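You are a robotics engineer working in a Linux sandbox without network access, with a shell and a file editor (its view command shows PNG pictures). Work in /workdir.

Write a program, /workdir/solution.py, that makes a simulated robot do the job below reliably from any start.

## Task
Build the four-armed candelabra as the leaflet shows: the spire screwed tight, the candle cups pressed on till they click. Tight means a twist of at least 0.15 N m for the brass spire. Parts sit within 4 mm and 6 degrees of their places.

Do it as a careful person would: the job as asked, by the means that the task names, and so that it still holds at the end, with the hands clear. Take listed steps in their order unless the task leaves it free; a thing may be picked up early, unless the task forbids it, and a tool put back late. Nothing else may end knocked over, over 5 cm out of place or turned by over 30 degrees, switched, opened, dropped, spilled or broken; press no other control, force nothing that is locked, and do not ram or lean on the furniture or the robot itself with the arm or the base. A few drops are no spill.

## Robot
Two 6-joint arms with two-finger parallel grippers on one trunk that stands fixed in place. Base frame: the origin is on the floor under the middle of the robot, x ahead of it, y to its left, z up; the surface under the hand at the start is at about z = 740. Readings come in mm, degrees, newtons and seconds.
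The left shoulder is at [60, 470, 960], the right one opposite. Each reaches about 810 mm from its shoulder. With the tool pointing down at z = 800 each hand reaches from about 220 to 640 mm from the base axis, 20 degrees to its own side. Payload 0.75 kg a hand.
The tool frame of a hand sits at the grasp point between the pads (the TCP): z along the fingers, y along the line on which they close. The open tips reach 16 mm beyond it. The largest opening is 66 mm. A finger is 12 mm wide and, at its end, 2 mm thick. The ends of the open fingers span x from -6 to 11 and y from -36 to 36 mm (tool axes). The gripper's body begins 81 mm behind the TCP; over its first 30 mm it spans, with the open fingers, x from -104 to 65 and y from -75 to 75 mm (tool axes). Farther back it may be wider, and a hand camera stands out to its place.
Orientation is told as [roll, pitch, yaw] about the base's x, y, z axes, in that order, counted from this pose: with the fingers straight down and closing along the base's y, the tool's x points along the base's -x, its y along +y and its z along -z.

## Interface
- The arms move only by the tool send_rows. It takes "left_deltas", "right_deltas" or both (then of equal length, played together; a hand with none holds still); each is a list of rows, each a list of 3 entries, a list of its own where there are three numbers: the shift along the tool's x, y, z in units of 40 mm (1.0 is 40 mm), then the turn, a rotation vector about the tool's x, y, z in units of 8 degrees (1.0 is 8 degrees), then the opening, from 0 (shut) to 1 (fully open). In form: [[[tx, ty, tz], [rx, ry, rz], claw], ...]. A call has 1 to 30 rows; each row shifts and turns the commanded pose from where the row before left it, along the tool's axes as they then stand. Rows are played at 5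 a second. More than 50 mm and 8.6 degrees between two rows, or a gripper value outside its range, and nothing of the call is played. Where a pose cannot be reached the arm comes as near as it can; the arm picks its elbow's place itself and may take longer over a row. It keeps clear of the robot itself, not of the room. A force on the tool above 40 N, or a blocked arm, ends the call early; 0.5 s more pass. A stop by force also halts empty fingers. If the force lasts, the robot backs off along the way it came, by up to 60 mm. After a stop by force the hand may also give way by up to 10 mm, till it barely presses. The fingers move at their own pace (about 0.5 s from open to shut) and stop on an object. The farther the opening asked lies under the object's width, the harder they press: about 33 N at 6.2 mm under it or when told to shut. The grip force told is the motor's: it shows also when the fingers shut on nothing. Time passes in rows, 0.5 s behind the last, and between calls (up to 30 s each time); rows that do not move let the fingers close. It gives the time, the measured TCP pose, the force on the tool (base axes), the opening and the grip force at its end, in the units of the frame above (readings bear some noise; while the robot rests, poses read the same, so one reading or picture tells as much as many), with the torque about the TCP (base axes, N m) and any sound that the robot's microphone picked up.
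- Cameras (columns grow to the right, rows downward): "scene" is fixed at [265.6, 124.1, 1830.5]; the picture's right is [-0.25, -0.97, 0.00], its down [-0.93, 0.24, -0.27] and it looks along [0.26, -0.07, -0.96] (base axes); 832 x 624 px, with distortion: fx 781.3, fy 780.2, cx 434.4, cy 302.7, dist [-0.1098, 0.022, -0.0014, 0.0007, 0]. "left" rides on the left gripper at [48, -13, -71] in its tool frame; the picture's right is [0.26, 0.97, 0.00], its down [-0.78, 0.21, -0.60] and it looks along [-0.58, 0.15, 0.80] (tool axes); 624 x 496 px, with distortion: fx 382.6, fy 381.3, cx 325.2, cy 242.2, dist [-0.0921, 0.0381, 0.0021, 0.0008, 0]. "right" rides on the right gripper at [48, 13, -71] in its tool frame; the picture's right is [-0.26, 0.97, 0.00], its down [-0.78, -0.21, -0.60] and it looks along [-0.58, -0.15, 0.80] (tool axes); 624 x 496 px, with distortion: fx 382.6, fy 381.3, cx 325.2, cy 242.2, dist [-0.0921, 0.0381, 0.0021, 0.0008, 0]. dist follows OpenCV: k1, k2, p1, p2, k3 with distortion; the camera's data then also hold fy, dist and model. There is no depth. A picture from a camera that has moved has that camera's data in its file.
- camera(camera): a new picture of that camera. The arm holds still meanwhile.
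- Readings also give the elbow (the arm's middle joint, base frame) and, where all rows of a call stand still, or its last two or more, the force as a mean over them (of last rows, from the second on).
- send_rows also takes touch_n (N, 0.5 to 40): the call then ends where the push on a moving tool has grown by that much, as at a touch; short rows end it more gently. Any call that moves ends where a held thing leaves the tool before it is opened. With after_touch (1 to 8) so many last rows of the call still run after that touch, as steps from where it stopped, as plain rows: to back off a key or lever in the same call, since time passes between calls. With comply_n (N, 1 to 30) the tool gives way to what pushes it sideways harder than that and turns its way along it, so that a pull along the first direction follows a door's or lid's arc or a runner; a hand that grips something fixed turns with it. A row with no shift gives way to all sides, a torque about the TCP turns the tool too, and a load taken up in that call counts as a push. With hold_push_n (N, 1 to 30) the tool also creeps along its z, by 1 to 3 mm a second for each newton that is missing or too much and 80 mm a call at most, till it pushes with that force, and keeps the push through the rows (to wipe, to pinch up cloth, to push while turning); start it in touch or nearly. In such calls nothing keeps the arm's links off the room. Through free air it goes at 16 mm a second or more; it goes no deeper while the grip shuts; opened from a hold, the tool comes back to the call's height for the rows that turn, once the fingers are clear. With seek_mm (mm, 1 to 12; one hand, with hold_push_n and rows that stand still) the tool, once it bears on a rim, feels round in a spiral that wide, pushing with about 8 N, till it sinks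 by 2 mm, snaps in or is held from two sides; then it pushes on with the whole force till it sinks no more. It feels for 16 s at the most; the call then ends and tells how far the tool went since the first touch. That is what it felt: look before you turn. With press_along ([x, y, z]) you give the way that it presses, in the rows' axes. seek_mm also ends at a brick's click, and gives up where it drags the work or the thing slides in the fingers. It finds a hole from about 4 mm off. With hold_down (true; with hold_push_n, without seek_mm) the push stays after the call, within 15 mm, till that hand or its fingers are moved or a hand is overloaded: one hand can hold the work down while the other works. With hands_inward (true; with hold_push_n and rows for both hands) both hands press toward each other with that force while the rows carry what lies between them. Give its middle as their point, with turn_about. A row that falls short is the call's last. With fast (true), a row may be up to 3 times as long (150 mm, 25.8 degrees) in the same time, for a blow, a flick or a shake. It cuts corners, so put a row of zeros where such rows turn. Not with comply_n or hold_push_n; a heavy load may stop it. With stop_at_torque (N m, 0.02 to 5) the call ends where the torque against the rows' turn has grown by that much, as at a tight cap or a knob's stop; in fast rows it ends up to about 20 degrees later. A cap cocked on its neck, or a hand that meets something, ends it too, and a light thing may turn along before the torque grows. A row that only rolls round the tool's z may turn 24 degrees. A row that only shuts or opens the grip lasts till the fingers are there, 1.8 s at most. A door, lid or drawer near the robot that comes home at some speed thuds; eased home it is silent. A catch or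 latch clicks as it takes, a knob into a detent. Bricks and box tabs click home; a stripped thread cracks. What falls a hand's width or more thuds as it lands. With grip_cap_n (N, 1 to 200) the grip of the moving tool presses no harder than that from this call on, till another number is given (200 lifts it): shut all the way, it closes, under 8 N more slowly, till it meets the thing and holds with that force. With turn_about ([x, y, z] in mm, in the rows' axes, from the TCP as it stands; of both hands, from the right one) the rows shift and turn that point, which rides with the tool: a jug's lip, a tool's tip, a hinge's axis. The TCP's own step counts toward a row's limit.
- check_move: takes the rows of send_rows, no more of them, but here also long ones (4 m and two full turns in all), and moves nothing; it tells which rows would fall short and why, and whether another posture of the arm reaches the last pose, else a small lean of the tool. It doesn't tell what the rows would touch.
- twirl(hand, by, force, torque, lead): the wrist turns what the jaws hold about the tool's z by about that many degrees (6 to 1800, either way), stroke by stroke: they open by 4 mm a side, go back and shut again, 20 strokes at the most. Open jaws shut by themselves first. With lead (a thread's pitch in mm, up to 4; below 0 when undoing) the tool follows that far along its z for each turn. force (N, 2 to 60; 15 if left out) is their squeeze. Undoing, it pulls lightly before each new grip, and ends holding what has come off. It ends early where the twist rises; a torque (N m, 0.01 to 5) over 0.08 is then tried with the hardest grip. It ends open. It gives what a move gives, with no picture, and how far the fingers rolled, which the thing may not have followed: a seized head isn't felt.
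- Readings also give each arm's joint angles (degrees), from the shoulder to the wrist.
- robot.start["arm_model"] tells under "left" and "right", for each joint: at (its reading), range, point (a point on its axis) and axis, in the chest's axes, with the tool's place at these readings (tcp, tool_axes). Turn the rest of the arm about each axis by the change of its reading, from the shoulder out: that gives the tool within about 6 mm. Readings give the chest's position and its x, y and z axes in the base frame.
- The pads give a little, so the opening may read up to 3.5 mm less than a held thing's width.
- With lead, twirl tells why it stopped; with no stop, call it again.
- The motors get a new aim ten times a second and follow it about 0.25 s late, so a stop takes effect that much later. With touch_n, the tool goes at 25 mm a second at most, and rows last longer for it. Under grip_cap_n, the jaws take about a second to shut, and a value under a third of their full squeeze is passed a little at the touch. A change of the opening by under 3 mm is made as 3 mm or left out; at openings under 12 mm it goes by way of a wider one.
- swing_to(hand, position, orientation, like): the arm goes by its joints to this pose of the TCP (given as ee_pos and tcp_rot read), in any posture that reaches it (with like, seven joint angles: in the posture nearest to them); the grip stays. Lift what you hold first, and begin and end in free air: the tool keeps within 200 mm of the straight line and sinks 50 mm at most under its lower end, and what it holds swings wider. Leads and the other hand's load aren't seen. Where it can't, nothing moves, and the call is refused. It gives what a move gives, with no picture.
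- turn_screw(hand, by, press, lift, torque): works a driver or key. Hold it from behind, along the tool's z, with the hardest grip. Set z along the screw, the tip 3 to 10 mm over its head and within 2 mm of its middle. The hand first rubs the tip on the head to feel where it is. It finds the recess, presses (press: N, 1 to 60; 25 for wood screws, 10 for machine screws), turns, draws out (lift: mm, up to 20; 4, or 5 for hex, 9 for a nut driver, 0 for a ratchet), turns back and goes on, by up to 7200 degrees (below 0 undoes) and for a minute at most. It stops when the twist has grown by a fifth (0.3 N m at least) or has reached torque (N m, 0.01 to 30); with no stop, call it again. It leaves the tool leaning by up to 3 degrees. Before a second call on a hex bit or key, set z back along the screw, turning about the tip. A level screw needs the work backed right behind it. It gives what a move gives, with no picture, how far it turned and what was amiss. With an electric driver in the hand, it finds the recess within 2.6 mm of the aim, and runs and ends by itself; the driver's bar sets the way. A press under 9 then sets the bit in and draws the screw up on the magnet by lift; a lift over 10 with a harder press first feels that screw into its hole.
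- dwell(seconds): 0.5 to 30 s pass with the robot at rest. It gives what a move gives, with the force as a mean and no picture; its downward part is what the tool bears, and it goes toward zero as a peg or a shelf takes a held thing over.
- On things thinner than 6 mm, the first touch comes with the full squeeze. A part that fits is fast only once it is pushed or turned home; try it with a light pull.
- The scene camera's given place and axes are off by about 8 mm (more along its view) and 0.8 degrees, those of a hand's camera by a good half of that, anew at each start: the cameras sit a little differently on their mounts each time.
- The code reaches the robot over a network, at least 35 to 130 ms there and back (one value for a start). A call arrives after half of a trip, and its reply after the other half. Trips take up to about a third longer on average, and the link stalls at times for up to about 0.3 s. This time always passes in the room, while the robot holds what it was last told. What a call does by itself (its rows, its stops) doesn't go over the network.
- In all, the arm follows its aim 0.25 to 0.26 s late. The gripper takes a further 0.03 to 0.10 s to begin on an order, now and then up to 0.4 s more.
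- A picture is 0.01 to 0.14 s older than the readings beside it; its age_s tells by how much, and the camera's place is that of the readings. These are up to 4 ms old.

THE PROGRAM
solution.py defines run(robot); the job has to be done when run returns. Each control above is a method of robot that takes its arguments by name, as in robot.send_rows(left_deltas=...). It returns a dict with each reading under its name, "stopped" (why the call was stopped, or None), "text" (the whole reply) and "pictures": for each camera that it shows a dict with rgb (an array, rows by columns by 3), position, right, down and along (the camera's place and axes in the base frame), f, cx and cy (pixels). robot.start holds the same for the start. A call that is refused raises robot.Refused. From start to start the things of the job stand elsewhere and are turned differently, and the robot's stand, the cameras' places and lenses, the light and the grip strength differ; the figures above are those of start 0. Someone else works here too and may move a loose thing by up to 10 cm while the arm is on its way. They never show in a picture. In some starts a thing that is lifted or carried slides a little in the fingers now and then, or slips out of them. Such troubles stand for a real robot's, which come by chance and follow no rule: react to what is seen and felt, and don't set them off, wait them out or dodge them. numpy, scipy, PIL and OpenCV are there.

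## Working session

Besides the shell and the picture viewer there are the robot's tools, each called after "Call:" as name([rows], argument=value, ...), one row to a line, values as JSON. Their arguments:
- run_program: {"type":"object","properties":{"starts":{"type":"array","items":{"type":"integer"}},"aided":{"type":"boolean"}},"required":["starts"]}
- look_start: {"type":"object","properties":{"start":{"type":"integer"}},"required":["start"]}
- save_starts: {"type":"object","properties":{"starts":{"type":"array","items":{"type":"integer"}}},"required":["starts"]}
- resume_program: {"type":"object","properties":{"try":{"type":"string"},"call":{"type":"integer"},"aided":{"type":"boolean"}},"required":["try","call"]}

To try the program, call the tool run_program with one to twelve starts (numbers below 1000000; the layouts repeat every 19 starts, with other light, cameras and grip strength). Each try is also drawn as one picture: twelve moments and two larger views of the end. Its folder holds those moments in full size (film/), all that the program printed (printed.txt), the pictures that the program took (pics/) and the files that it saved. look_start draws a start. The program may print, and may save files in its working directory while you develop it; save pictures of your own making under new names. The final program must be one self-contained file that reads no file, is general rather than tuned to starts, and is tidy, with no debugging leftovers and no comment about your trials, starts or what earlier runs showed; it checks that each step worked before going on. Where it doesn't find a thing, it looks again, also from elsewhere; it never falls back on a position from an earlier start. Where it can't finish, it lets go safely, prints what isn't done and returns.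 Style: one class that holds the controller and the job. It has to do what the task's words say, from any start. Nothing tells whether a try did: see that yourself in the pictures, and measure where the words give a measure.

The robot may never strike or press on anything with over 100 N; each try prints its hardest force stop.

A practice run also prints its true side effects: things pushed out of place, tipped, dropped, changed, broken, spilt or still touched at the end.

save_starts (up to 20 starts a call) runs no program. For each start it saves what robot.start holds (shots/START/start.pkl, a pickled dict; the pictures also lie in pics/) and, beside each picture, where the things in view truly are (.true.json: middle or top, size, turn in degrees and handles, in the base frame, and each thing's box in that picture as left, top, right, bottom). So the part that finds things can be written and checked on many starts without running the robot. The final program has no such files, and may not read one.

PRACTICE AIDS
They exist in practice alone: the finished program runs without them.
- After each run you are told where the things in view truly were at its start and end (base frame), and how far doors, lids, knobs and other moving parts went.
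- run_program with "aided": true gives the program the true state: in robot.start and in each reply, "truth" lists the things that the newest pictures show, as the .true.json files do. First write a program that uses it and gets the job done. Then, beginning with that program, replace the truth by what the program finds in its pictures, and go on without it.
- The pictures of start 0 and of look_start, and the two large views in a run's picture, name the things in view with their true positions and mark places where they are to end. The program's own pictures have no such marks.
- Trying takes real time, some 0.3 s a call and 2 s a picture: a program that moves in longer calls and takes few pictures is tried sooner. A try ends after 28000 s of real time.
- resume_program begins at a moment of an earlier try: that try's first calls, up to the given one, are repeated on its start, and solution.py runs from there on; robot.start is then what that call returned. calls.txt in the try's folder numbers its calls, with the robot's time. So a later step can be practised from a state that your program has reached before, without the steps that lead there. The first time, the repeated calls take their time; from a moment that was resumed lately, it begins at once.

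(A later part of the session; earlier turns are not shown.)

```bash
cd /workdir && cat src/e_find.py src/f_room.py
```

```text
# ---------------------------------------------------------------- finding things

CELL = 2.0
TABLE_LOW, TABLE_HIGH = np.array([216.0, -680.0, 734.0]), np.array([824.0, 600.0, 846.0])


def read_map(view, image, points):
    pixels = np.clip(np.rint(project(view, points)[0]).astype(int), 0, np.array(image.shape[::-1]) - 1)
    return image[pixels[:, 1], pixels[:, 0]]


def find_tray(views):
    """The tray's pose, from its green felt and then from its edges."""
    xs, ys = np.arange(250, 800, 4.0), np.arange(-600, 600, 4.0)
    points, green = lattice(xs, ys, [TABLE + FELT]), 0
    for view in views:
        green = green + in_sight(view, points) * (read_map(view, colour_ratios(view.rgb)[1], points) - view.cast[0] < -0.25)
    patches, _ = ndimage.label(np.reshape(green > 1, (len(xs), len(ys))))
    felt = points[patches.ravel() == np.bincount(patches[patches > 0], minlength=2)[1:].argmax() + 1]
    centre, _, angle = cv2.minAreaRect(felt[:, :2].astype(np.float32))
    guess = shift(*centre, TABLE) @ turn(2, rad((angle + 45) % 90 - 45))
    return fit([belief(make_tray(), guess, (10.0, 0.01))], views, (10, 6, 3, 2), cover_of([]), budget=400).pose


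def find_leaflet(marks):
    """The pose of the leaning leaflet's lower edge, from the marks on its print."""
    marks = marks[(marks[:, 2] > 785) & (marks[:, 2] < 1020) & (np.abs(marks[:, 0] - 290 - 0.57 * marks[:, 2]) < 70)]
    terms, weight = np.c_[np.ones(len(marks)), marks[:, 1]], np.ones(len(marks))
    ahead = marks[:, 0] - 0.57 * (marks[:, 2] - TABLE)
    for _ in range(20):
        line = np.linalg.lstsq(terms * weight[:, None], ahead * weight, rcond=None)[0]
        weight = 1 / np.hypot(1, (terms @ line - ahead) / 2)
    middle = np.mean(np.percentile(marks[weight > 0.5, 1], [0.5, 99.5]))
    return shift(line[0] + line[1] * middle, middle, TABLE) @ turn(2, -np.arctan(line[1]))


def metal_volume(views, low, high):
    """For each cell, the share of the views that see metal there; copper counts below zero."""
    counts = np.ceil((high - low) / (4 * CELL)).astype(int)
    blocks = lattice(*map(np.arange, counts)) * 4
    centres = low + (blocks + 1.5) * CELL
    seen = np.array([in_sight(v, centres, margin=3.0) for v in views])
    metal = [colour_maps(v)[..., 3] for v in views]
    votes = sum(s * read_map(v, cv2.dilate(np.abs(m), np.ones((13, 13))), centres) for v, m, s in zip(views, metal, seen))
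    likely = (votes > 0.6 * seen.sum(0)) & (seen.sum(0) >= 2)
    cells = (blocks[likely, None] + lattice(*[np.arange(4)] * 3)).reshape(-1, 3)
    seen, share = np.repeat(seen[:, likely], 64, 1), np.zeros((2, len(cells)))
    for view, image, mine in zip(views, metal, seen):
        found = read_map(view, image, low + cells[mine] * CELL)
        share[:, mine] += [np.abs(found), found]
    volume = np.zeros(counts * 4, np.float32)
    volume[tuple(cells.T)] = (share[0] / seen.sum(0)) ** 3 * np.where(share[1] < -0.2 * share[0], -1, 1)
    return volume


def spread_out(points, count):
    """So many of the points, each as far as can be from those before it."""
    chosen, distance = [], norm(points - points.mean(0)) + 1000
    for _ in range(count):
        chosen.append(points[distance.argmax()])
        distance = np.minimum(distance, norm(points - chosen[-1]))
    return np.array(chosen)


def orientations(folds, step, most_tilt):
    """Turns, about a step apart, that look different on a shape with so many folds (0: round)."""
    tilts = np.arange(0, most_tilt + 1e-6, step)
    ways = np.array([(t, a) for t in tilts for a in np.arange(0, 2 * np.pi - step / 2, step / max(np.sin(t), 1e-3))])
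    spins = turn(2, np.arange(0, 2 * np.pi / folds - 1e-6, step) if folds else [0.0])
    return ((turn(2, ways[:, 1]) @ turn(1, ways[:, 0]))[:, None] @ spins).reshape(-1, 4, 4)


@cache
def template(kind):
    """Probes inside and around a shape, in many orientations, and the weight of each."""
    shape, (anchor, most_tilt) = SHAPES[kind], SEARCH[kind]
    cloud, tree = shape.cloud[shape.cloud[:, 2] < (28 if kind == "foot" else 99)], cKDTree(shape.cloud[:, :3])
    exposed = np.all([tree.query(cloud[:, :3] + d * cloud[:, 3:])[0] > 0.85 * d for d in (4.5, 9)], 0)
    around = spread_out(cloud[exposed], 96)
    inside = spread_out(cloud, 48)
    probes = np.vstack([inside[:, :3] - 2.2 * inside[:, 3:], around[:, :3] + 4.5 * around[:, 3:]]) - anchor
    turns = orientations(0, rad(4), rad(most_tilt)) if kind == "foot" else orientations(shape.folds, rad(15), rad(most_tilt))
    sideways = np.clip(1.05 - 1.4 * np.abs(turns[:, 2, :3] @ around[:, 3:].T), 0.02, 1)
    weights = np.hstack([np.full((len(turns), 48), 1 / 48), -0.8 * sideways / sideways.sum(1, keepdims=True)])
    return turns @ shift(*-np.array(anchor)), np.rint(carry(turns, probes) / CELL).astype(np.int32), weights.T.astype(np.float32)


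def propose(kind, volume, low, count):
    """Distinct poses at which the shape fills the volume best and has free space around it."""
    shape, (turns, probes, weights) = SHAPES[kind], template(kind)
    border = np.abs(probes).max() + 1
    field = np.pad((np.clip(volume, 0, 1) * 50).astype(np.uint8), border)
    offsets = (probes @ field.strides).T.astype(np.int32)
    cells = 2 * np.argwhere(ndimage.uniform_filter(volume, 3)[::2, ::2, ::2] > 0.4)
    seeds, field = ((cells + border) @ field.strides).astype(np.int32), field.ravel()
    if not len(seeds):
        return []
    first = sum(field[seeds[:, None] + offsets[k]] for k in range(5))
    tally = np.cumsum(np.bincount(first.ravel(), minlength=256)[::-1])[::-1]
    seed, way = np.nonzero(first >= max(50, np.argmax(tally < 500000) - 1))
    score = sum(field[seeds[seed] + offset[way]] * weight[way] for offset, weight in zip(offsets, weights)) / 50
    order, poses = np.argsort(-score)[:40000], []
    found, score = shift(*(low + cells[seed[order]] * CELL).T) @ turns[way[order]], score[order]
    marks = [[0, 0, -22], [0, 0, 28], [PIN, 0, 45]] if kind == "arm" else [[0, 0, 0], [0, 0, 40]]
    places, middles = carry(found, np.array(marks)), carry(found, shape.middle[None])[:, 0]
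    while len(poses) < count and len(score) and score.max() > 0.08:
        best = score.argmax()
        poses.append(found[best])
        score[norm(places - places[best]).max(1) < 12] = 0
        score[norm(middles - middles[best]) < 20] *= 0.85
    return poses


def carve(volume, low, shape, pose, margin):
    """Empties the cells in and near a shape."""
    points, cells = carry(pose, shape.cloud[:, :3]), np.argwhere(volume)
    cells = cells[norm(low + cells * CELL - points.mean(0)) < 2 * shape.reach]
    distance, nearest = cKDTree(points).query(low + cells * CELL)
    inside = np.sum((low + cells * CELL - points[nearest]) * (shape.cloud[nearest, 3:] @ pose[:3, :3].T), 1) < 0
    volume[tuple(cells[(distance < margin) | (inside & (distance < 20))].T)] = 0


def overlap(a, b):
    """The share of the smaller part that runs through the other."""
    a, b = sorted((a, b), key=lambda part: len(SHAPES[part.kind].cloud))
    points, cloud = carry(invert(b.pose) @ a.pose, SHAPES[a.kind].inner), SHAPES[b.kind].cloud
    distance, nearest = cKDTree(cloud[:, :3]).query(points)
    return np.mean((np.sum((points - cloud[nearest, :3]) * cloud[nearest, 3:], 1) < 0) & (distance < 15) | (distance < 2))


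def cover_of(parts):
    return np.vstack([np.zeros((0, 3))] + [carry(p.pose, SHAPES[p.kind].screen) for p in parts]).astype(np.float32)


def over_floor(tray, points):
    """How high points lie over the table or the tray."""
    local = carry(invert(tray), points)
    return local[..., 2] - FELT * np.all(np.abs(local[..., :2]) < TRAY_HALF, -1)


def judge(kind, pose, views, cover, tray, spans=(3, 2), budget=110):
    """A part fitted from this guess, with a merit that tells how well it explains the pictures."""
    shape = SHAPES[kind]
    views = best_views(views, shape, pose, 6)
    cover = cover[norm(cover[:, :2] - pose[:2, 3]) < 200]
    part = fit([belief(shape, pose, (6.0, 0.25))], views, spans, cover, budget=budget)
    lowest = np.percentile(over_floor(tray, carry(part.pose, shape.cloud[:, :3])), 0.5)
    resting = np.interp(lowest, [-9, -3, 10, 14], [0.5, 1, 1, 0.85]) * (1 + 0.03 * part.pose[2, 2])
    coloured = min(1, filled(shape, part.pose, views, cover, PAINT[kind]) / 0.75)
    merit = part.support / USUAL_SUPPORT[kind] * min(1, part.count / 150) * coloured * resting
    return SimpleNamespace(kind=kind, pose=part.pose, merit=merit)


def rested(kind, pose, tray):
    """The pose moved up or down onto the floor."""
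    return shift(0, 0, -np.percentile(over_floor(tray, carry(pose, SHAPES[kind].cloud[:, :3])), 0.3)) @ pose


def look_alikes(part):
    """Poses at which a part looks much the same as at its own."""
    if part.kind == "foot":
        return part.pose @ turn(2, rad([0, 22.5, 45, 67.5]))
    waist = shift(0, 0, dict(hub=13.4, pan=9, knop=17, stem=30, cup=25).get(part.kind, 0))
    return [part.pose] + [part.pose @ waist @ turn(0, np.pi) @ invert(waist)] * bool(waist[2, 3])


def find_parts(views, wanted, volume, low, known, tray):
    """Looks for so many parts of each kind in the volume, apart from the known ones."""
    found = []
    for part in known:
        carve(volume, low, SHAPES[part.kind], part.pose, 9 if part.kind == "foot" else 4)
    for kinds, effort, least in [(("foot", "knop"), 5, 0.7), (wanted, 4, 0.75), (wanted, 16, 0.7), (wanted, 40, LEAST_MERIT)]:
        missing = {kind: wanted.get(kind, 0) - sum(p.kind == kind for p in found) for kind in kinds}
        cover, pool = cover_of(known + found), []
        for kind in (kind for kind in kinds if missing[kind]):
            guesses = propose(kind, PAINT[kind] * volume, low, effort + 3 * missing[kind])
            spans = (12, 8, 5, 3) if kind == "foot" else (5, 3)
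            rough = sorted((judge(kind, pose, views, cover, tray, spans, 70) for pose in guesses), key=lambda p: -p.merit)
            fine = [judge(kind, pose, views, cover, tray) for p in rough[:effort // 4 + 2 * missing[kind]] for pose in look_alikes(p)]
            fine = sorted(fine, key=lambda p: -p.merit)
            pool += fine + [judge(kind, rested(kind, p.pose, tray), views, cover, tray, (3, 3, 2)) for p in fine[:2 * missing[kind]]]
        for part in sorted(pool, key=lambda p: -p.merit):
            if missing[part.kind] and part.merit > least and all(overlap(part, p) < 0.12 for p in known + found):
                found.append(part)
                missing[part.kind] -= 1
                carve(volume, low, SHAPES[part.kind], part.pose, 9 if part.kind == "foot" else 4)
    return found


def filled(shape, pose, views, cover, paint):
    """The share of the shape's visible picture that has its colour."""
    points, found = carry(pose, shape.inner), [np.zeros(1)]
    for view in views:
        around = project(view, points[in_sight(view, points, cover)])[0][:, None] + [[-1.5, 0], [1.5, 0], [0, 1.5], [0, -1.5]]
        found += [(paint * sample(colour_maps(view), around)[..., 3]).max(1)] if len(around) else []
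    return np.mean(np.clip(np.concatenate(found), 0, 1))


def best_views(views, shape, pose, count):
    """The views that show most of the shape, and largest."""
    points = carry(pose, shape.inner)
    worth = np.array([in_sight(v, points).mean() ** 2 * v.lens[0, 0] / norm(v.pose[:3, 3] - points[0]) for v in views])
    return [views[i] for i in np.argsort(-worth)[:count] if worth[i] > 0.1]


SHAPES = make_shapes()
# For each kind: a point deep inside it, and the largest tilt at which it is looked for.
SEARCH = dict(foot=((0, 0, 16), 16), knop=((0, 0, 17), 180), hub=((0, 0, 25), 180), stem=((0, 0, 26), 180), pan=((0, 0, 5), 180),
              cup=((0, 0, 22), 180), spire=((0, 0, 9), 180), arm=((0, 0, 12), 180))
PAINT = dict.fromkeys(SEARCH, 1) | {"knop": -1}
COUNT = dict(foot=1, stem=1, hub=1, knop=1, spire=1, arm=4, pan=4, cup=4)
USUAL_SUPPORT = dict(foot=0.35, stem=0.46, hub=0.42, knop=0.44, spire=0.5, arm=0.46, pan=0.55, cup=0.35)
LEAST_MERIT, LEAST_SUPPORT = 0.55, 0.1


# ---------------------------------------------------------------- room to move

FAR, FIELD_CELL, GRAZE = 30.0, 1.5, 1.5
PEG = solid([turned([4, 0, 4, 13, 0, 13])])
STAND = [((-400, -900, 0), (205, 900, 800)), ((-400, -360, 0), (100, 360, 2000)),
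         ((-50, 360, 0), (170, 580, 1000)), ((-50, -580, 0), (170, -360, 1000))]


def distance_to_shape(shape, pose, points):
    if not hasattr(shape, "field"):
        shape.corner = shape.skin[:, :3].min(0) - FAR - 2
        cells = np.rint((shape.skin[:, :3] - shape.corner) / FIELD_CELL).astype(int)
        empty = np.ones(cells.max(0) + int(FAR / FIELD_CELL) + 2, bool)
        empty[tuple(cells.T)] = False
        shape.field = np.minimum(ndimage.distance_transform_edt(empty, FIELD_CELL), FAR).astype(np.float32)
    cells = np.rint((carry(invert(pose), points) - shape.corner) / FIELD_CELL).astype(int)
    return shape.field.ravel()[np.ravel_multi_index(np.moveaxis(cells, -1, 0), shape.field.shape, mode="clip")]


def distance_to_box(frame, low, high, points):
    local = carry(invert(frame), points)
    beyond = np.maximum(low - local, local - high)
    return norm(np.maximum(beyond, 0)) + np.minimum(beyond.max(-1), 0)


def distances(room, points):
    """How far points lie from the room's boxes, shapes and robot blocks; FAR at the most."""
    flat = points.reshape(-1, 3)
    out, (x, y, z) = np.full(len(flat), FAR), flat.T.copy()
    lowest, highest = flat.min(0), flat.max(0)
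    for low, high, measure in room:
        if (low < highest).all() and (high > lowest).all():
            near = np.flatnonzero((z < high[2]) & (z > low[2]) & (x > low[0]) & (x < high[0]) & (y > low[1]) & (y < high[1]))
            if len(near):
                out[near] = np.minimum(out[near], measure(flat[near]))
    return out.reshape(points.shape[:-1])


def obstacle(corners, measure):
    return corners.min(0) - FAR, corners.max(0) + FAR, measure


def shape_obstacle(shape, pose):
    return obstacle(carry(pose, shape.cloud[:, :3]), partial(distance_to_shape, shape, pose))


def box_obstacle(frame, low, high):
    return obstacle(carry(frame, lattice(*zip(low, high))), partial(distance_to_box, frame, np.array(low), np.array(high)))


def block_obstacle(shape, pose):
    def measure(points):
        return (carry(invert(pose), points) @ shape.planes[:, :3].T + shape.planes[:, 3]).max(1) - 8
    return obstacle(carry(pose, shape.corners), measure)


def furniture(tray, leaflet):
    boxes = [(tray, (-900, -1500, -300), (900, 1500, -GRAZE)), (tray, (*-TRAY_HALF, -9), (*TRAY_HALF, FELT - GRAZE)),
             (leaflet @ turn(1, rad(30)), (-2, -228, -10), (150, 228, 305))] + [(np.eye(4), *box) for box in STAND]
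    return [box_obstacle(*box) for box in boxes] + [shape_obstacle(PEG, tray @ shift(x, y, FELT)) for x, y, _, _ in PEGS]


def hand_probes(tip_spacing, spacing):
    """Points on the shut hand: place, how each follows the opening, and the room that it needs."""
    finger = FINGERS[0].surface
    finger = np.vstack([thinned(finger[finger[:, 2] > -6], tip_spacing), thinned(finger[finger[:, 2] <= -6], spacing / 2)])
    body = thinned(np.vstack([b.surface for b in GRIPPER]), spacing)
    need = np.interp(finger[:, 2], [-60, -10, 10], [6, 2.5, 0.7])
    return np.vstack([np.c_[finger * [1, side, 1], np.full(len(finger), side / 2), need] for side in (1, -1)]
                     + [np.c_[body, np.tile([0, 9], (len(body), 1))]])


HAND_PROBES, COARSE_PROBES = hand_probes(3.5, 17), hand_probes(9, 24)
HAND_CORNERS = np.insert(np.vstack([carry(pose, b.corners) for b, pose in hand_blocks(np.eye(4), 20)]), 3, 1, axis=1)
FOREARM_PROBES = thinned(FOREARM_BLOCK.surface[FOREARM_BLOCK.surface[:, 0] > -220], 26)


def hand_points(tool, gap, probes=HAND_PROBES):
    return carry(tool, probes[:, :3] + np.outer(probes[:, 3], [0, gap, 0]))


def spare_room(room, hand, q, gap, probes=HAND_PROBES, load=None):
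    """By how much an arm, and the points that it carries, have more room than they need, at each posture."""
    _, wrist, tool = links(hand, q)
    points = [hand_points(tool, gap, probes), carry(wrist, FOREARM_PROBES)] + ([] if load is None else [carry(tool, load)])
    need = np.r_[probes[:, 4], np.full(len(FOREARM_PROBES), 12), np.zeros(0 if load is None else len(load))]
    return (distances(room, np.concatenate(points, -2)) - need).min(-1)


# ---------------------------------------------------------------- grasps

# Where a part may be taken: a place, the width there, the fingers' headings and skews in degrees, and a merit.
EVERY_WAY, SKEWED = range(0, 360, 15), range(-75, 91, 15)
GRIP_SITES = dict(
    foot=[((0, 0, 48), 7, [0], [0], 0), ((0, 0, 60), 7, [0], [0], -0.3)],
    stem=[((0, 0, 27), 37.4, [0], [0], 0), ((0, 0, 58), 20, [0], [0], -0.8)],
    hub=[((0, 0, 33), 24.8, [0, 22, 45, 68], [0], 0), ((0, 0, 25), 24.8, [45], [0], 0),
         ((SOCKET, 0, 17), 18.8, range(0, 360, 30), [0], -0.8)],
    knop=[((0, 0, 17), 28.6, [0], [0], 0)],
    spire=[((0, 0, 8), 22.4, [0], [0], 0), ((0, 0, 12), 22.4, [0], [0], 0), ((0, 0, 26.5), 18.6, [0], [0], -0.1)],
    arm=[((0, 0, 7), 13, EVERY_WAY, [0], 0), ((0, 0, 15), 13, EVERY_WAY, [0], 0), ((PIN, 0, 14), 13.6, EVERY_WAY, [0], -0.1)],
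    pan=[((0, 0, 8.7), 48.2, [0], [0], 0)],
    cup=[((0, 0, 21), 25, [0], [0], 0), ((0, 0, 29), 25, [0], [0], 0), ((0, 0, 3), 17.6, [0], [0], -0.8)])
# Grasps that are only good enough to fetch a part from an awkward place.
ROUGH_SITES = dict(
    foot=[], pan=[], hub=[((0, 0, 20), 40, [0, 45], [90], 0)],
    stem=[((0, 0, z), width, [0], SKEWED[2:9], 0) for z, width in ((24, 38), (32, 38), (57, 24))],
    knop=[((0, 0, 17), 34, [0], SKEWED, 0)],
    spire=[((0, 0, z), width, [0], SKEWED[1:10], 0) for z, width in ((5, 24), (9, 24), (26, 19), (38, 8))],
    arm=[((x, 0, z), width, [75, 90, 105, 255, 270, 285], [skew, -skew], merit) for x, z, width, skew, merit in (
        (0, -12, 8, 0, 0), (0, 20, 13, 0, 0), (PIN, 12, 14, 0, 0), (PIN, 33, 7, 0, -0.5), (31, 4.5, 7, 25, -0.5),
        (17, 18, 7, 90, -0.5), (52, -15, 7, 90, -0.5))],
    cup=[((0, 0, z), width, [0], SKEWED, 0) for z, width in ((5, 20), (19, 38), (23, 32), (28, 32))])
PAD_MIDDLE = 3.0


def pinch(points, tool, opening):
    """Where fingers that close from this opening meet the points: the width, its middle and both contact patches."""
    x, y, z = carry(invert(tool), points).T
    low, high, slant = (np.interp(z, FINGER_SLICES[::-1, 0], FINGER_SLICES[::-1, i]) for i in (1, 2, 3))
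    between = (z < 15.5) & (x > low) & (x < high) & (np.abs(y) - slant < opening / 2)
    if not between.any():
        return 0, 0, []
    x, y, z, slant = x[between], y[between], z[between], slant[between]
    ends = [np.max(side * y - slant) for side in (1, -1)]
    return sum(ends), (ends[0] - ends[1]) / 2, [np.c_[x, z][side * y - slant > end - 0.6] for side, end in zip((1, -1), ends)]


@cache
def grasps(kind, rough=False):
    """The ways to hold a part: the tool's pose on it, the width, the opening beforehand, a merit and a leeway."""
    shape, found = SHAPES[kind], []
    points, back = thinned(shape.skin, 1.3)[:, :3], shift(0, 0, -np.arange(0, 40, 8.0))
    depths, offside, spares = ([8, 12, 14.5], 0.4, [12, 7]) if rough else ([2, 6, 9, 12], 0, [16, 11, 8])
    for place, width, headings, skews, merit in GRIP_SITES[kind] * (kind != "arm" or not rough) + ROUGH_SITES[kind] * rough:
        near = points[norm(points - place) < 50]
        for heading, skew, tilt, depth in lattice(headings, skews, range(0, 170, 10), depths):
            for roll in (0, 180):
                tool = shift(*place) @ turn(2, rad(heading)) @ turn(0, rad(skew)) @ turn(1, rad(180 + tilt)) @ turn(2, rad(roll))
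                tool = tool @ shift(-PAD_MIDDLE * (kind != "spire" or tilt > 0), 0, -depth)
                gap, middle, patches = pinch(near, tool, width + 12)
                if abs(middle) > 0.7 + 10 * offside or not 0.9 * width - 1 - 20 * offside < gap < width + 7:
                    continue
                tool, contact = tool @ shift(0, middle * rough, 0), np.vstack(patches)
                askew = norm(patches[0].mean(0) - patches[1].mean(0))
                if askew > max(3, offside * gap) or not -14 < contact[:, 1].mean() < 13 + 2 * rough:
                    continue
                for opening in np.minimum(gap + np.array(spares), OPEN):
                    if distance_to_shape(shape, np.eye(4), hand_points(tool @ back, opening, COARSE_PROBES)).min() > 2.2:
                        shallow = np.interp(contact[:, 1].mean(), [-14, -4, 6, 9, 12, 15], [0.5, 0, 0, 0.25, 1.2, 2.5])
                        firm = 0.1 * min(norm(contact.std(0)), 4) - 3 * rough * askew / gap
                        found.append((tool, gap, opening, merit + firm - shallow + (opening - gap) / 25, 2.0 * rough))
                        break
    return found


def grasp_table(found):
    return SimpleNamespace(**dict(zip(("tools", "widths", "openings", "merits", "leeways"), map(np.array, zip(*found)))))


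def symmetries(kind):
    return turn(2, np.arange(0, 2 * np.pi - 1e-6, 2 * np.pi / (SHAPES[kind].folds or 36)))


def nearest_like(kind, pose, other):
    """Among the poses at which a part looks as at this one, the nearest to the other."""
    folds, between = SHAPES[kind].folds, invert(pose) @ other
    angle = np.arctan2(between[1, 0] - between[0, 1], between[0, 0] + between[1, 1])
    return pose @ turn(2, np.round(angle * folds / (2 * np.pi)) * 2 * np.pi / folds if folds else angle)


# The leans, in degrees, at which a part rests on a flat top.
RESTS = dict(foot=[0], stem=[0, 90], hub=[0], knop=[0, 90], spire=[0, 95], arm=[90, -90], pan=[0], cup=[0, 78])
WAITING_PLACES = [(290, 120), (290, -170), (330, 290), (330, -300)]
MASS = dict(foot=0.6, stem=0.3, hub=0.35, knop=0.12, spire=0.08, arm=0.09, pan=0.05, cup=0.06)
STROKE, TIGHT, THREAD, PITCH, SPIRE_OPENING = rad(160), 0.15, 6.0, 1.0, 38.0
HOVER, LIFT, REGRASP, MOUTH_RANGE = 48.0, 40.0, 2.0, 48.0
JOINT_LEVERS = np.array([600.0, 600.0, 450.0, 200.0, 220.0, 120.0])

# How each part sits on its host, and how far it slides on.
SEATS = dict(stem=("foot", shift(0, 0, 34)[None], 152), hub=("foot", shift(0, 0, 100)[None], 86),
             knop=("foot", shift(0, 0, 140)[None], 46), spire=("foot", shift(0, 0, 174)[None], 12),
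             arm=("hub", QUARTERS @ shift(SOCKET, 0, 26.7), TENON), pan=("arm", shift(PIN, 0, 24.6)[None], 20.8),
             cup=("arm", shift(PIN, 0, 34.6)[None], 10.8))
```

```bash
cd /workdir && cat src/m_ctl.py
```

```text
# ---------------------------------------------------------------- the controller and the job

PARK = rad([0, -20, 100, 0, 80, 0])
SURVEY = rad([[21, -6, 103, 10, 92, 12], [-16, -18, 131, 78, 62, 68], [-8, 9, 90, 64, 40, 105],
              [10, 42, 39, 42, 84, 101], [43, 23, 74, 23, 40, 59], [35, 43, 29, -21, 81, -92],
              [44, 32, 49, -44, 104, -92], [76, 18, 84, -64, 77, -117], [65, 0, 114, -74, 86, -46]])
# Per arm: joint offsets, wrist backlash, then the camera's shift and turn on its mount.
ARM_SPREAD = np.r_[rad([2, 1.5, 1.5, 3, 2, 2, 0.15, 0.15]), [5.0] * 3, rad([0.4] * 3)]
SCENE_SPREAD = np.r_[[12.0] * 3, rad([1.0] * 3)]
# A joint rests off its command by sag (per N m of load) and, against its motion, by friction.
SAG = rad([0, 0.17, 0.15, 0.5, 0.7, 0.5])
FRICTION, LOAD_FRICTION = rad([0.26, 0.10, 0.13, 0.08, 0.08, 0.15]), rad([0, 0.096, 0.096, 0, 0, 0])


class Trouble(Exception):
    """A step did not work out."""


class CandelabraBuilder:
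    """Controls the two arms and builds the candelabra."""

    def __init__(self, robot):
        self.robot, self.reply = robot, robot.start
        self.arms = {}
        for hand in HANDS:
            q = read_joints(self.reply, hand)
            mount = invert(read_pose(self.reply, hand)) @ told_camera_pose(robot.start["pictures"][hand])
            self.arms[hand] = SimpleNamespace(
                q=q, command=q - SAG * gravity_torque(hand, q), mount=mount, errors=np.zeros(len(ARM_SPREAD)),
                lag=np.zeros((2, 6)), usual_lag=np.zeros((2, 6)), opening=OPEN, held=None, grip=None, load=0.0)
        self.scene_errors = np.zeros(6)
        self.casts, self.sample_views = dict.fromkeys(HANDS + ("scene",), (0.0, 0.0)), {}
        self.tray = self.leaflet = self.rack = self.site = None
        self.furniture, self.parts, self.built = [], [], []
        self.chance = np.random.default_rng(0)

    # ------------------------------------------------------------ readings

    def call(self, control, **arguments):
        self.reply = getattr(self.robot, control)(**arguments)
        for hand, arm in self.arms.items():
            arm.q = read_joints(self.reply, hand)
        return self.reply

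    def joint_error(self, hand, q, errors=None):
        """By how much the links lie off the motors' angles q."""
        errors = self.arms[hand].errors if errors is None else errors
        play = np.tanh(gravity_torque(hand, q) / 0.05) * np.r_[0, 0, 0, errors[6:8], 0]
        return errors[:6] + play

    def joints(self, hand):
        return self.arms[hand].q + self.joint_error(hand, self.arms[hand].q)

    def tool(self, hand):
        return forward(hand, self.joints(hand))

    def mount(self, hand, errors=None):
        arm = self.arms[hand]
        return nudged(arm.mount, (arm.errors if errors is None else errors)[8:])

    def gap(self, hand):
        return self.reply[hand + "_finger_gap"]

    def snap(self, camera):
        """A new picture with its calibrated camera."""
        picture = self.robot.camera(camera=camera)["pictures"][camera]
        lens = np.array([[picture["f"], 0, picture["cx"]], [0, picture["fy"], picture["cy"]], [0, 0, 1.0]])
        told = told_camera_pose(picture)
        if camera in HANDS:
            arm = self.arms[camera]
            crept = inverse(camera, told @ invert(arm.mount))
            arm.q = crept if np.abs(crept - arm.q).max() < rad(2) else arm.q
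        view = SimpleNamespace(camera=camera, rgb=picture["rgb"], lens=lens, dist=np.array(picture["dist"], float), told=told,
                               motors={h: self.arms[h].q for h in HANDS}, gaps={h: self.gap(h) for h in HANDS}, maps=[])
        self.sample_views[camera] = view
        return self.locate(view)

    def locate(self, view):
        view.joints = {h: q + self.joint_error(h, q) for h, q in view.motors.items()}
        view.tools = {h: forward(h, q) for h, q in view.joints.items()}
        view.pose = (nudged(view.told, self.scene_errors) if view.camera == "scene"
                     else view.tools[view.camera] @ self.mount(view.camera))
        view.cast = self.casts[view.camera]
        view.blocks = [b for h in HANDS for b in arm_blocks(h, view.joints[h], view.gaps[h])[:2 if h == view.camera else 8]]
        return view

    # ------------------------------------------------------------ motion

    def rest_error(self, hand, q, rising):
        """Where joints come to rest, from their command, after rising or falling to q."""
        torque, lag = gravity_torque(hand, q, self.arms[hand].load), self.arms[hand].lag
        friction = FRICTION + LOAD_FRICTION * np.abs(torque)
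        return SAG * torque + np.where(rising, lag[1] - friction, lag[0] + friction)

    def rows_to(self, hand, commands):
        """Rows that take the commanded pose through these joint commands."""
        arm, rows = self.arms[hand], []
        for goal in commands:
            start, whole = arm.command, step_between(forward(hand, arm.command), forward(hand, goal))
            pieces = int(max(norm(whole[:3]) / 46, norm(whole[3:]) / rad(8.2))) + 1
            poses = forward(hand, np.linspace(start, goal, pieces + 1))
            for a, b in zip(poses, poses[1:]):
                step = step_between(np.eye(4), invert(a) @ b)
                rows.append([(step[:3] / 40).tolist(), (step[3:] / rad(8)).tolist(), arm.opening / OPEN])
            arm.command = goal
        return rows

    def play(self, hand, rows, **options):
        """Plays rows. After a stop the command is taken anew from where the arm stands."""
        arm = self.arms[hand]
        for first in range(0, len(rows), 30):
            stopped = self.call("send_rows", **{hand + "_deltas": rows[first:first + 30]}, **options)["stopped"]
            if stopped:
                arm.command = arm.q - SAG * gravity_torque(hand, arm.q, arm.load)
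                return stopped
        return None

    def follow(self, hand, path, free=True, **options):
        """Takes the links through these joint angles, each joint led by its friction."""
        arm = self.arms[hand]
        path = np.atleast_2d(path)
        path = path - self.joint_error(hand, path)
        at, error, commands = arm.q, arm.q - arm.command, []
        driven, rising = np.zeros(6, bool), np.zeros(6, bool)
        far = np.abs(path - arm.q).max(0) > rad(6)
        arm.lag = np.where(far, arm.usual_lag, arm.lag)
        for q in path:
            moves = np.abs(q - at) > rad([0.015, 0.015, 0.02, 0.05, 0.04, 0.12])
            rising, driven = np.where(moves, q > at, rising), driven | moves
            error, at = np.where(driven, self.rest_error(hand, q, rising), error), np.where(moves, q, at)
            commands.append(at - error)
        stopped = self.play(hand, self.rows_to(hand, commands + commands[-1:] * 2), **options)
        if free and not stopped:
            surprise = np.where(driven, np.clip(arm.q - at, -rad(0.8), rad(0.8)), 0)
            side = (rising.astype(int), np.arange(6))
            arm.lag[side] += 0.5 * surprise
            arm.usual_lag[side] += 0.3 * far * (arm.lag[side] - arm.usual_lag[side])
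        return stopped

    def glide(self, hand, goal, pace=12.0, free=True, **options):
        """Moves the tool along a straight line, by pace mm a row."""
        start = self.tool(hand)
        step = step_between(start, goal)
        count = int(max(norm(step[:3]) / pace, norm(step[3:]) / rad(5))) + 1
        path = inverse(hand, np.array([nudged(start, step * i / count) for i in range(1, count + 1)]))
        if not np.isfinite(path).all() or np.abs(np.diff(path, axis=0, prepend=[self.joints(hand)])).max() > 0.6:
            raise Trouble("a straight move is out of reach")
        return self.follow(hand, path, free, **options)

    def relax(self, hand):
        """Takes the strain off the joints, so that the arm neither creeps nor springs away."""
        arm = self.arms[hand]
        neutral = (self.rest_error(hand, arm.q, True) + self.rest_error(hand, arm.q, False)) / 2
        self.play(hand, self.rows_to(hand, [arm.q - neutral]))

    def roll(self, hand, angle, pace=23.0, **options):
        """Rolls the tool round its z till the last joint has this angle, by pace degrees a row."""
        arm = self.arms[hand]
        change = np.degrees(angle - SIDE[hand] * arm.command[5])
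        count = int(abs(change) / pace) + 1
        arm.command = np.r_[arm.command[:5], SIDE[hand] * angle]
        rows = [[[0, 0, 0], [0, 0, by / 8], arm.opening / OPEN] for by in [change / count] * count + [0, 0]]
        return self.play(hand, rows, **options)

    def settle(self, hand, goal, within=1.0, tries=3):
        """Corrects the tool till it is that near to the goal; returns how near it came."""
        for attempt in range(tries + 1):
            step = step_between(self.tool(hand), goal)
            miss = max(norm(step[:3]), 40 * norm(step[3:]))
            if miss < within or attempt == tries or self.glide(hand, goal):
                return miss

    def sweep(self, hand, corners):
        """Goes by the joints through these postures, easing in and out."""
        route = np.vstack([self.joints(hand), corners])
        fine = np.concatenate([np.linspace(a, b, 40, endpoint=False) for a, b in zip(route, route[1:])] + [route[-1:]])
        poses = forward(hand, fine)
        steps = np.array([step_between(a, b) for a, b in zip(poses, poses[1:])])
        cost = np.max([norm(steps[:, :3]) / 42, norm(steps[:, 3:]) / rad(7.8),
                       np.abs(np.diff(fine, axis=0)).max(1) / rad(9)], 0)
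        along = np.r_[0, np.cumsum(cost + 1e-9)]
        ease = min(0.45, along[-1] / 3)
        marks = np.r_[np.linspace(ease, along[-1] - ease, int(along[-1] - 2 * ease) + 2), along[-1]]
        return self.follow(hand, np.column_stack([np.interp(marks, along, fine[:, j]) for j in range(6)]))

    # ------------------------------------------------------------ calibration

    def calibrate(self, views):
        """Finds the joints' offsets and the cameras' true places from marks that the views share."""
        size = len(ARM_SPREAD)
        share = {"left": slice(0, size), "right": slice(size, 2 * size), "scene": slice(2 * size, None)}

        def camera_at(view, errors):
            if view.camera == "scene":
                return nudged(view.told, errors)
            hand, q = view.camera, view.motors[view.camera]
            return forward(hand, q + self.joint_error(hand, q, errors)) @ self.mount(hand, errors)

        result = adjust_bundle(views, lambda errors: np.array([camera_at(v, errors[share[v.camera]]) for v in views]),
                               np.r_[ARM_SPREAD, ARM_SPREAD, SCENE_SPREAD])
        for hand in HANDS:
            self.arms[hand].errors = result.errors[share[hand]]
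        self.scene_errors = result.errors[share["scene"]]
        self.casts = {camera: colour_cast([v for v in views if v.camera == camera]) for camera in share}
        for view in views:
            self.locate(view)
        return result
```

```bash
cd /workdir && cat src/n_plan.py
```

```text
    # ------------------------------------------------------------ planning

    def standing(self, *but):
        """The parts that stand or lie somewhere."""
        but += tuple(arm.held for arm in self.arms.values())
        return [p for p in self.parts if not any(p is b for b in but)]

    def room(self, *but):
        return self.furniture + [shape_obstacle(SHAPES[p.kind], p.pose) for p in self.standing(*but)]

    def other_arm(self, hand):
        """The other arm and what it holds, as obstacles."""
        other = OTHER[hand]
        arm, blocks = self.arms[other], arm_blocks(other, self.joints(other), self.gap(other))
        held = [shape_obstacle(SHAPES[arm.held.kind], self.tool(other) @ arm.grip)] if arm.held else []
        return [block_obstacle(*b) for b in blocks] + held

    def ease(self, hand, q):
        """How well the arm works in these postures: about 0 if well, and minus infinity if not at all."""
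        motors = q - self.arms[hand].errors[:6]
        margin = np.degrees(np.minimum(motors - JOINT_MIN, JOINT_MAX - motors))
        with np.errstate(invalid="ignore", over="ignore"):
            strain = np.sum([0, 0.5, 1, 0.5, 1, 0.5] * np.exp(-margin / [9, 4, 12, 9, 14, 9]), -1)
            return np.where(margin.min(-1) > 0, -strain, -np.inf)

    def options(self, hand, kind, poses, grips, rise, seat=False):
        """Rates taking or putting a part at each pose, in each of its like turns and with each grasp.

        Obstacles are left for check, which is only asked about the options that matter."""
        poses = poses[:, None] @ symmetries(kind)
        heights = ((invert(self.tray) @ poses)[:, :, None, 2:3] @ grips.tools)[..., 0, :]
        likely = (heights[..., 2] < 0.2) & (np.abs(heights[..., 1]) < 0.75) & (heights[..., 3] > 5)
        if seat and kind == "spire":
            likely &= (grips.tools[:, 2, 2] < -np.cos(rad(6))) & (grips.tools[:, 2, 3] < 24)
        likely[likely] = (heights[likely] @ HAND_CORNERS.T).min(-1) > -GRAZE
        pose, spin, grip = np.nonzero(likely)
        tools, score = poses[pose, spin] @ grips.tools[grip], np.full(likely.shape, -np.inf)
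        score[likely] = self.ease(hand, inverse(hand, tools)) - (0.5 if seat else 1.5) * tools[:, 2, 1] ** 2
        return SimpleNamespace(hand=hand, poses=poses, grips=grips, rise=rise, seat=seat, score=score,
                               best=score.max(1), checked=np.zeros(score.shape, bool))

    def check(self, table, entry, room):
        """Lowers the score of one option by how tight its way in and out is."""
        hand, grips, (pose, spin, grip) = table.hand, table.grips, entry
        tool = table.poses[pose, spin] @ grips.tools[grip]
        up = shift(0, 0, np.linspace(0, table.rise, int(table.rise / 16) + 2)[1:]) @ tool
        q = inverse(hand, np.concatenate([tool @ shift(0, 0, -np.array([0, 8, 22, HOVER])), up]))
        ease, spare = self.ease(hand, q), np.inf
        if ease.min() == -np.inf or np.abs(np.diff(q[np.r_[3:-1:-1, 4:len(q)]], axis=0)).max() > 0.5:
            spare = -1
        for postures, gap in [(q[:1], grips.openings[grip]), (q[1:4], grips.openings[grip]), (q[4:], grips.widths[grip]),
                              (q[3:4], grips.openings[grip] if table.seat else OPEN)]:
            spare = spare if spare < 0 else min(spare, spare_room(room, hand, postures, gap).min() + grips.leeways[grip])
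        table.score[entry] -= np.exp(-spare / 3) + 0.5 * (ease[0] - ease.min()) if spare >= 0 else np.inf
        table.checked[entry], table.best[pose, grip] = True, table.score[pose, :, grip].max()

    def best_moves(self, takes, goals, rests, room, least):
        """The best chain of moves from a take, by way of rests, to a goal; None if none scores above the least.

        Each argument holds one table for each hand. Returns the chain's score and its first move."""
        merits = takes[0].grips.merits
        while True:
            holding, resting = [np.array([t.best.max(0) for t in goals])], []
            for _ in range(2 if rests else 0):
                at_rest = np.array([t.best for t in rests])
                resting.append(np.max(at_rest + (merits + holding[-1])[:, None], (0, 2)) - REGRASP)
                holding.append(np.maximum(holding[-1], np.max(at_rest + resting[-1][:, None], 1)))
            total = np.array([t.best[0] for t in takes]) + merits + holding[-1]
            if total.max() <= least:
                return None
            hand, grip = np.unravel_index(total.argmax(), total.shape)
            chain = [(takes[hand], 0, grip)]
            for level in range(len(resting), 0, -1):
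                if holding[level][hand, grip] > holding[level - 1][hand, grip]:
                    rest = np.argmax(at_rest[hand, :, grip] + resting[level - 1])
                    chain.append((rests[hand], rest, grip))
                    onward = at_rest[:, rest] + merits + holding[level - 1]
                    hand, grip = np.unravel_index(onward.argmax(), onward.shape)
                    chain.append((rests[hand], rest, grip))
            chain.append((goals[hand], goals[hand].best[:, grip].argmax(), grip))
            chain = [(table, (pose, table.score[pose, :, grip].argmax(), grip)) for table, pose, grip in chain]
            if all(table.checked[entry] for table, entry in chain):
                (take, (_, spin, grip)), (put, (goal, put_spin, _)) = chain[:2]
                return SimpleNamespace(score=total.max(), hand=take.hand, start=take.poses[0, spin], grasp=take.grips.tools[grip],
                                       width=take.grips.widths[grip], opening=take.grips.openings[grip],
                                       firm=not take.grips.leeways[grip], end=put.poses[goal, put_spin],
                                       goal=goal if len(chain) == 2 else None)
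            for table, entry in chain:
                if not table.checked[entry]:
                    self.check(table, entry, room)

    def floor_at(self, points):
        return self.tray[2, 3] - (points[..., :2] - self.tray[:2, 3]) @ self.tray[:2, 2]

    def rests(self, part):
        """Poses in which a part can wait on free places of the table."""
        shape, spots = SHAPES[part.kind], lattice(np.arange(260, 380, 15.0), np.arange(-440, 441, 20.0), [0])
        spots[:, 2] = self.floor_at(spots)
        others = [shape_obstacle(SHAPES[p.kind], p.pose) for p in self.standing(part)] + self.furniture[1:]
        ring = turn(2, np.arange(12) * np.pi / 6)[:, :3, 0] * shape.reach * 0.8
        free = distances(others, spots[:, None] + np.vstack([ring, [0, 0, 0]]) + [0, 0, 8]).min(1) > 14
        spots = spots[free & (norm(spots[:, :2] - self.site[:2, 3]) > 100 + shape.reach)]
        spots = np.unique([spots[norm(spots[:, :2] - wish).argmin()] for wish in WAITING_PLACES], axis=0)
        turns = [turn(2, yaw) @ turn(int(part.kind != "arm"), rad(lean)) @ shift(*-shape.middle)
                 for lean in RESTS[part.kind] for yaw in rad(np.arange(0, 360, 15) if lean else np.arange(0, 90, 15)[:1 + 2 * shape.folds])]
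        poses = [rested(part.kind, shift(*spot) @ t, self.tray) for spot in spots for t in turns]
        if part.kind == "arm":
            room, body = self.room(part, self.rack), shape.cloud[::4, :3]
            upright = [self.rack.pose @ shift(0, y, 0) @ way for y in RACK_HOLES for way in QUARTERS[::2]]
            poses += [pose for pose in upright if distances(room, carry(pose, body)).min() > 6]
        return np.array(poses)

    def plan_take(self, part, room, rough=False):
        """The best grasp of a part, whatever is to follow; None if there is none."""
        grips = grasp_table(grasps(part.kind, rough))
        takes = [self.options(hand, part.kind, part.pose[None], grips, LIFT) for hand in HANDS]
        return self.best_moves(takes, takes, [], room, -30)

    def plan_move(self, part, goals, rise, least=-12.0, regrasp=True):
        """The first move of the best way to bring a part, held or not, to one of the goals; None if there is no way."""
        room, holder = self.room(part), next((arm for arm in self.arms.values() if arm.held is part), None)
        hold = [(invert(holder.grip), holder.width, holder.release, 0.0, 2.5)] if holder else []
        grips = grasp_table(hold + grasps(part.kind))
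        takes = [self.options(hand, part.kind, part.pose[None], grips, LIFT) for hand in HANDS]
        fits = [self.options(hand, part.kind, goals, grips, rise, True) for hand in HANDS]
        for take, put in zip(takes, fits) if holder else ():
            take.checked[:], take.best[:] = True, -np.inf
            take.best[0, 0] = 0 if holder is self.arms[take.hand] else -np.inf
            put.best[:, 0] += 0 if holder.firm else -np.inf
        move = self.best_moves(takes, fits, [], room, least)
        least = move.score if move else least
        if regrasp and least < -REGRASP and (holder or self.best_moves(takes, takes, [], room, -30)):
            poses = self.rests(part)
            rests = [self.options(hand, part.kind, poses, grips, LIFT) for hand in HANDS]
            move = self.best_moves(takes, fits, rests, room, least) or move
        return move

    def plan_drag(self, foot, site):
        """The best grasp by which to slide the foot, which is too heavy to lift, to the site; None if there is none."""
        room, grips, end = self.room(foot), grasp_table(grasps("foot")), nearest_like("foot", site, foot.pose)
        way = np.array([nudged(foot.pose, share * step_between(foot.pose, end)) for share in np.linspace(0, 1, 6)])
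        tables = [self.options(hand, "foot", way, grips, 10) for hand in HANDS]
        while True:
            total = np.array([table.score.mean(0) for table in tables]) + grips.merits
            hand, spin, grip = np.unravel_index(total.argmax(), total.shape)
            table, unchecked = tables[hand], np.flatnonzero(~tables[hand].checked[:, spin, grip])
            if total.max() == -np.inf:
                return None
            if not len(unchecked):
                return SimpleNamespace(score=total.max(), hand=table.hand, start=table.poses[0, spin], end=table.poses[-1, spin],
                                       grasp=grips.tools[grip], width=grips.widths[grip], opening=grips.openings[grip], firm=True, goal=0)
            self.check(table, (unchecked[0], spin, grip), room)

    def route(self, hand, goal):
        """Postures by which the arm gets to the goal with room to spare."""
        arm, start, room = self.arms[hand], self.joints(hand), self.room() + self.other_arm(hand)
        load = carry(arm.grip, thinned(SHAPES[arm.held.kind].cloud[:, :3], 7)) if arm.held else None
        gap = self.gap(hand) if arm.held else arm.opening
        ends = forward(hand, np.array([start, goal]))
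        spare_at_ends = spare_room(room, hand, np.array([start, goal]), gap, COARSE_PROBES, load)

        def passable(a, b, margin):
            count = int(np.abs(b - a) @ JOINT_LEVERS / 24) + 2
            q = np.linspace(a, b, count)
            tools = forward(hand, q)
            away = np.maximum(norm(tools[:, None, :3, 3] - ends[:, :3, 3]), 100 * norm(q[:, None] - [start, goal]))
            wanted = np.minimum(margin, (spare_at_ends - 1.5 + 0.2 * away).min(1))
            return all(np.all(spare_room(room, hand, q[k::4], gap, COARSE_PROBES, load) >= wanted[k::4]) for k in range(min(4, count)))

        raised = shift(0, 0, np.array([50, 110, 180, 250]))[:, None] @ ends
        across = [nudged(a, step_between(a, b) * share) for a, b in raised for share in (1 / 3, 2 / 3)]
        tucked = np.array([start, goal]) + rad([[0, -15, 0, 0, 0, 0], [0, -35, 10, 0, 0, 0]])[:, None]
        vias = np.vstack([inverse(hand, np.concatenate([*raised, across, ends @ shift(0, 0, -70)])), *tucked, PARK])
        for margin, extra in ((16, 0), (12, 30), (5, 60)):
            scatter = np.linspace(start, goal, extra) + self.chance.normal(size=(extra, 6)) * rad([20, 20, 25, 30, 25, 30])
            nodes = np.vstack([vias, scatter])
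            nodes = nodes[self.ease(hand, nodes) > -np.inf]
            nodes = np.vstack([start, goal, nodes[spare_room(room, hand, nodes, gap, COARSE_PROBES, load) > margin]])
            cost, clear = norm((nodes[:, None] - nodes) * JOINT_LEVERS) + 40, set()
            while True:
                before = sparse.csgraph.dijkstra(cost, indices=1, return_predecessors=True)[1]
                if before[0] < 0:
                    break
                path = [0]
                while path[-1] != 1:
                    path.append(before[path[-1]])
                for i, j in zip(path, path[1:]):
                    if (i, j) not in clear and not passable(nodes[i], nodes[j], margin):
                        cost[i, j] = cost[j, i] = 0
                        break
                    clear.add((i, j))
                else:
                    return nodes[path[1:]]
        return None

    def viewpoints(self, hand, points, eyes, ranges=(170, 220, 290), heights=(12, 28, 45, 62), avoid=()):
        """Postures, the best first, in which a hand's camera sees the points from another side than these eyes."""
        centre = points.mean(0)
        bearing, height, distance, roll = lattice(rad(np.arange(0, 360, 15)), rad(heights), ranges,
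                                                  rad([0, -35, 35, -70, 70, -110, 110, 180])).T
        aimed = shift(*centre) @ turn(2, bearing) @ turn(0, -np.pi / 2 - height) @ turn(2, roll) @ shift(0, 0, -distance)
        cameras = aimed @ turn(0, rad(-9))
        q = inverse(hand, cameras @ invert(self.mount(hand)))
        score = 0.5 * self.ease(hand, q) - distance / 200 - 0.1 * np.nan_to_num(norm(q - self.joints(hand)))
        for eye in eyes:
            score -= 2.5 * np.abs(aimed[:, :3, 2] @ unit(centre - eye)) ** 3
        room, cover, rated = self.room() + self.other_arm(hand) + list(avoid), cover_of(self.standing()), []
        cover = cover[norm(cover - centre) < 260]
        screens = arm_blocks(OTHER[hand], self.joints(OTHER[hand]), self.gap(OTHER[hand]))
        order = np.argsort(-score)[:np.sum(score > -np.inf)]
        for batch in (order[i:i + 20] for i in range(0, len(order), 20)):
            if len(rated) > 2 and score[batch[0]] < max(merit for merit, _ in rated):
                break
            for i in batch[spare_room(room, hand, q[batch], OPEN, COARSE_PROBES) > 14]:
                view = copy(self.sample_views[hand])
                view.pose, view.blocks = cameras[i], screens + hand_blocks(forward(hand, q[i]), OPEN)[:2]
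                facing_eye = points + 6 * unit(cameras[i, :3, 3] - points)
                rated.append((score[i] - 4 * (1 - in_sight(view, facing_eye, cover).mean()), i))
        return [q[i] for _, i in sorted(rated, reverse=True)[:5]]
```

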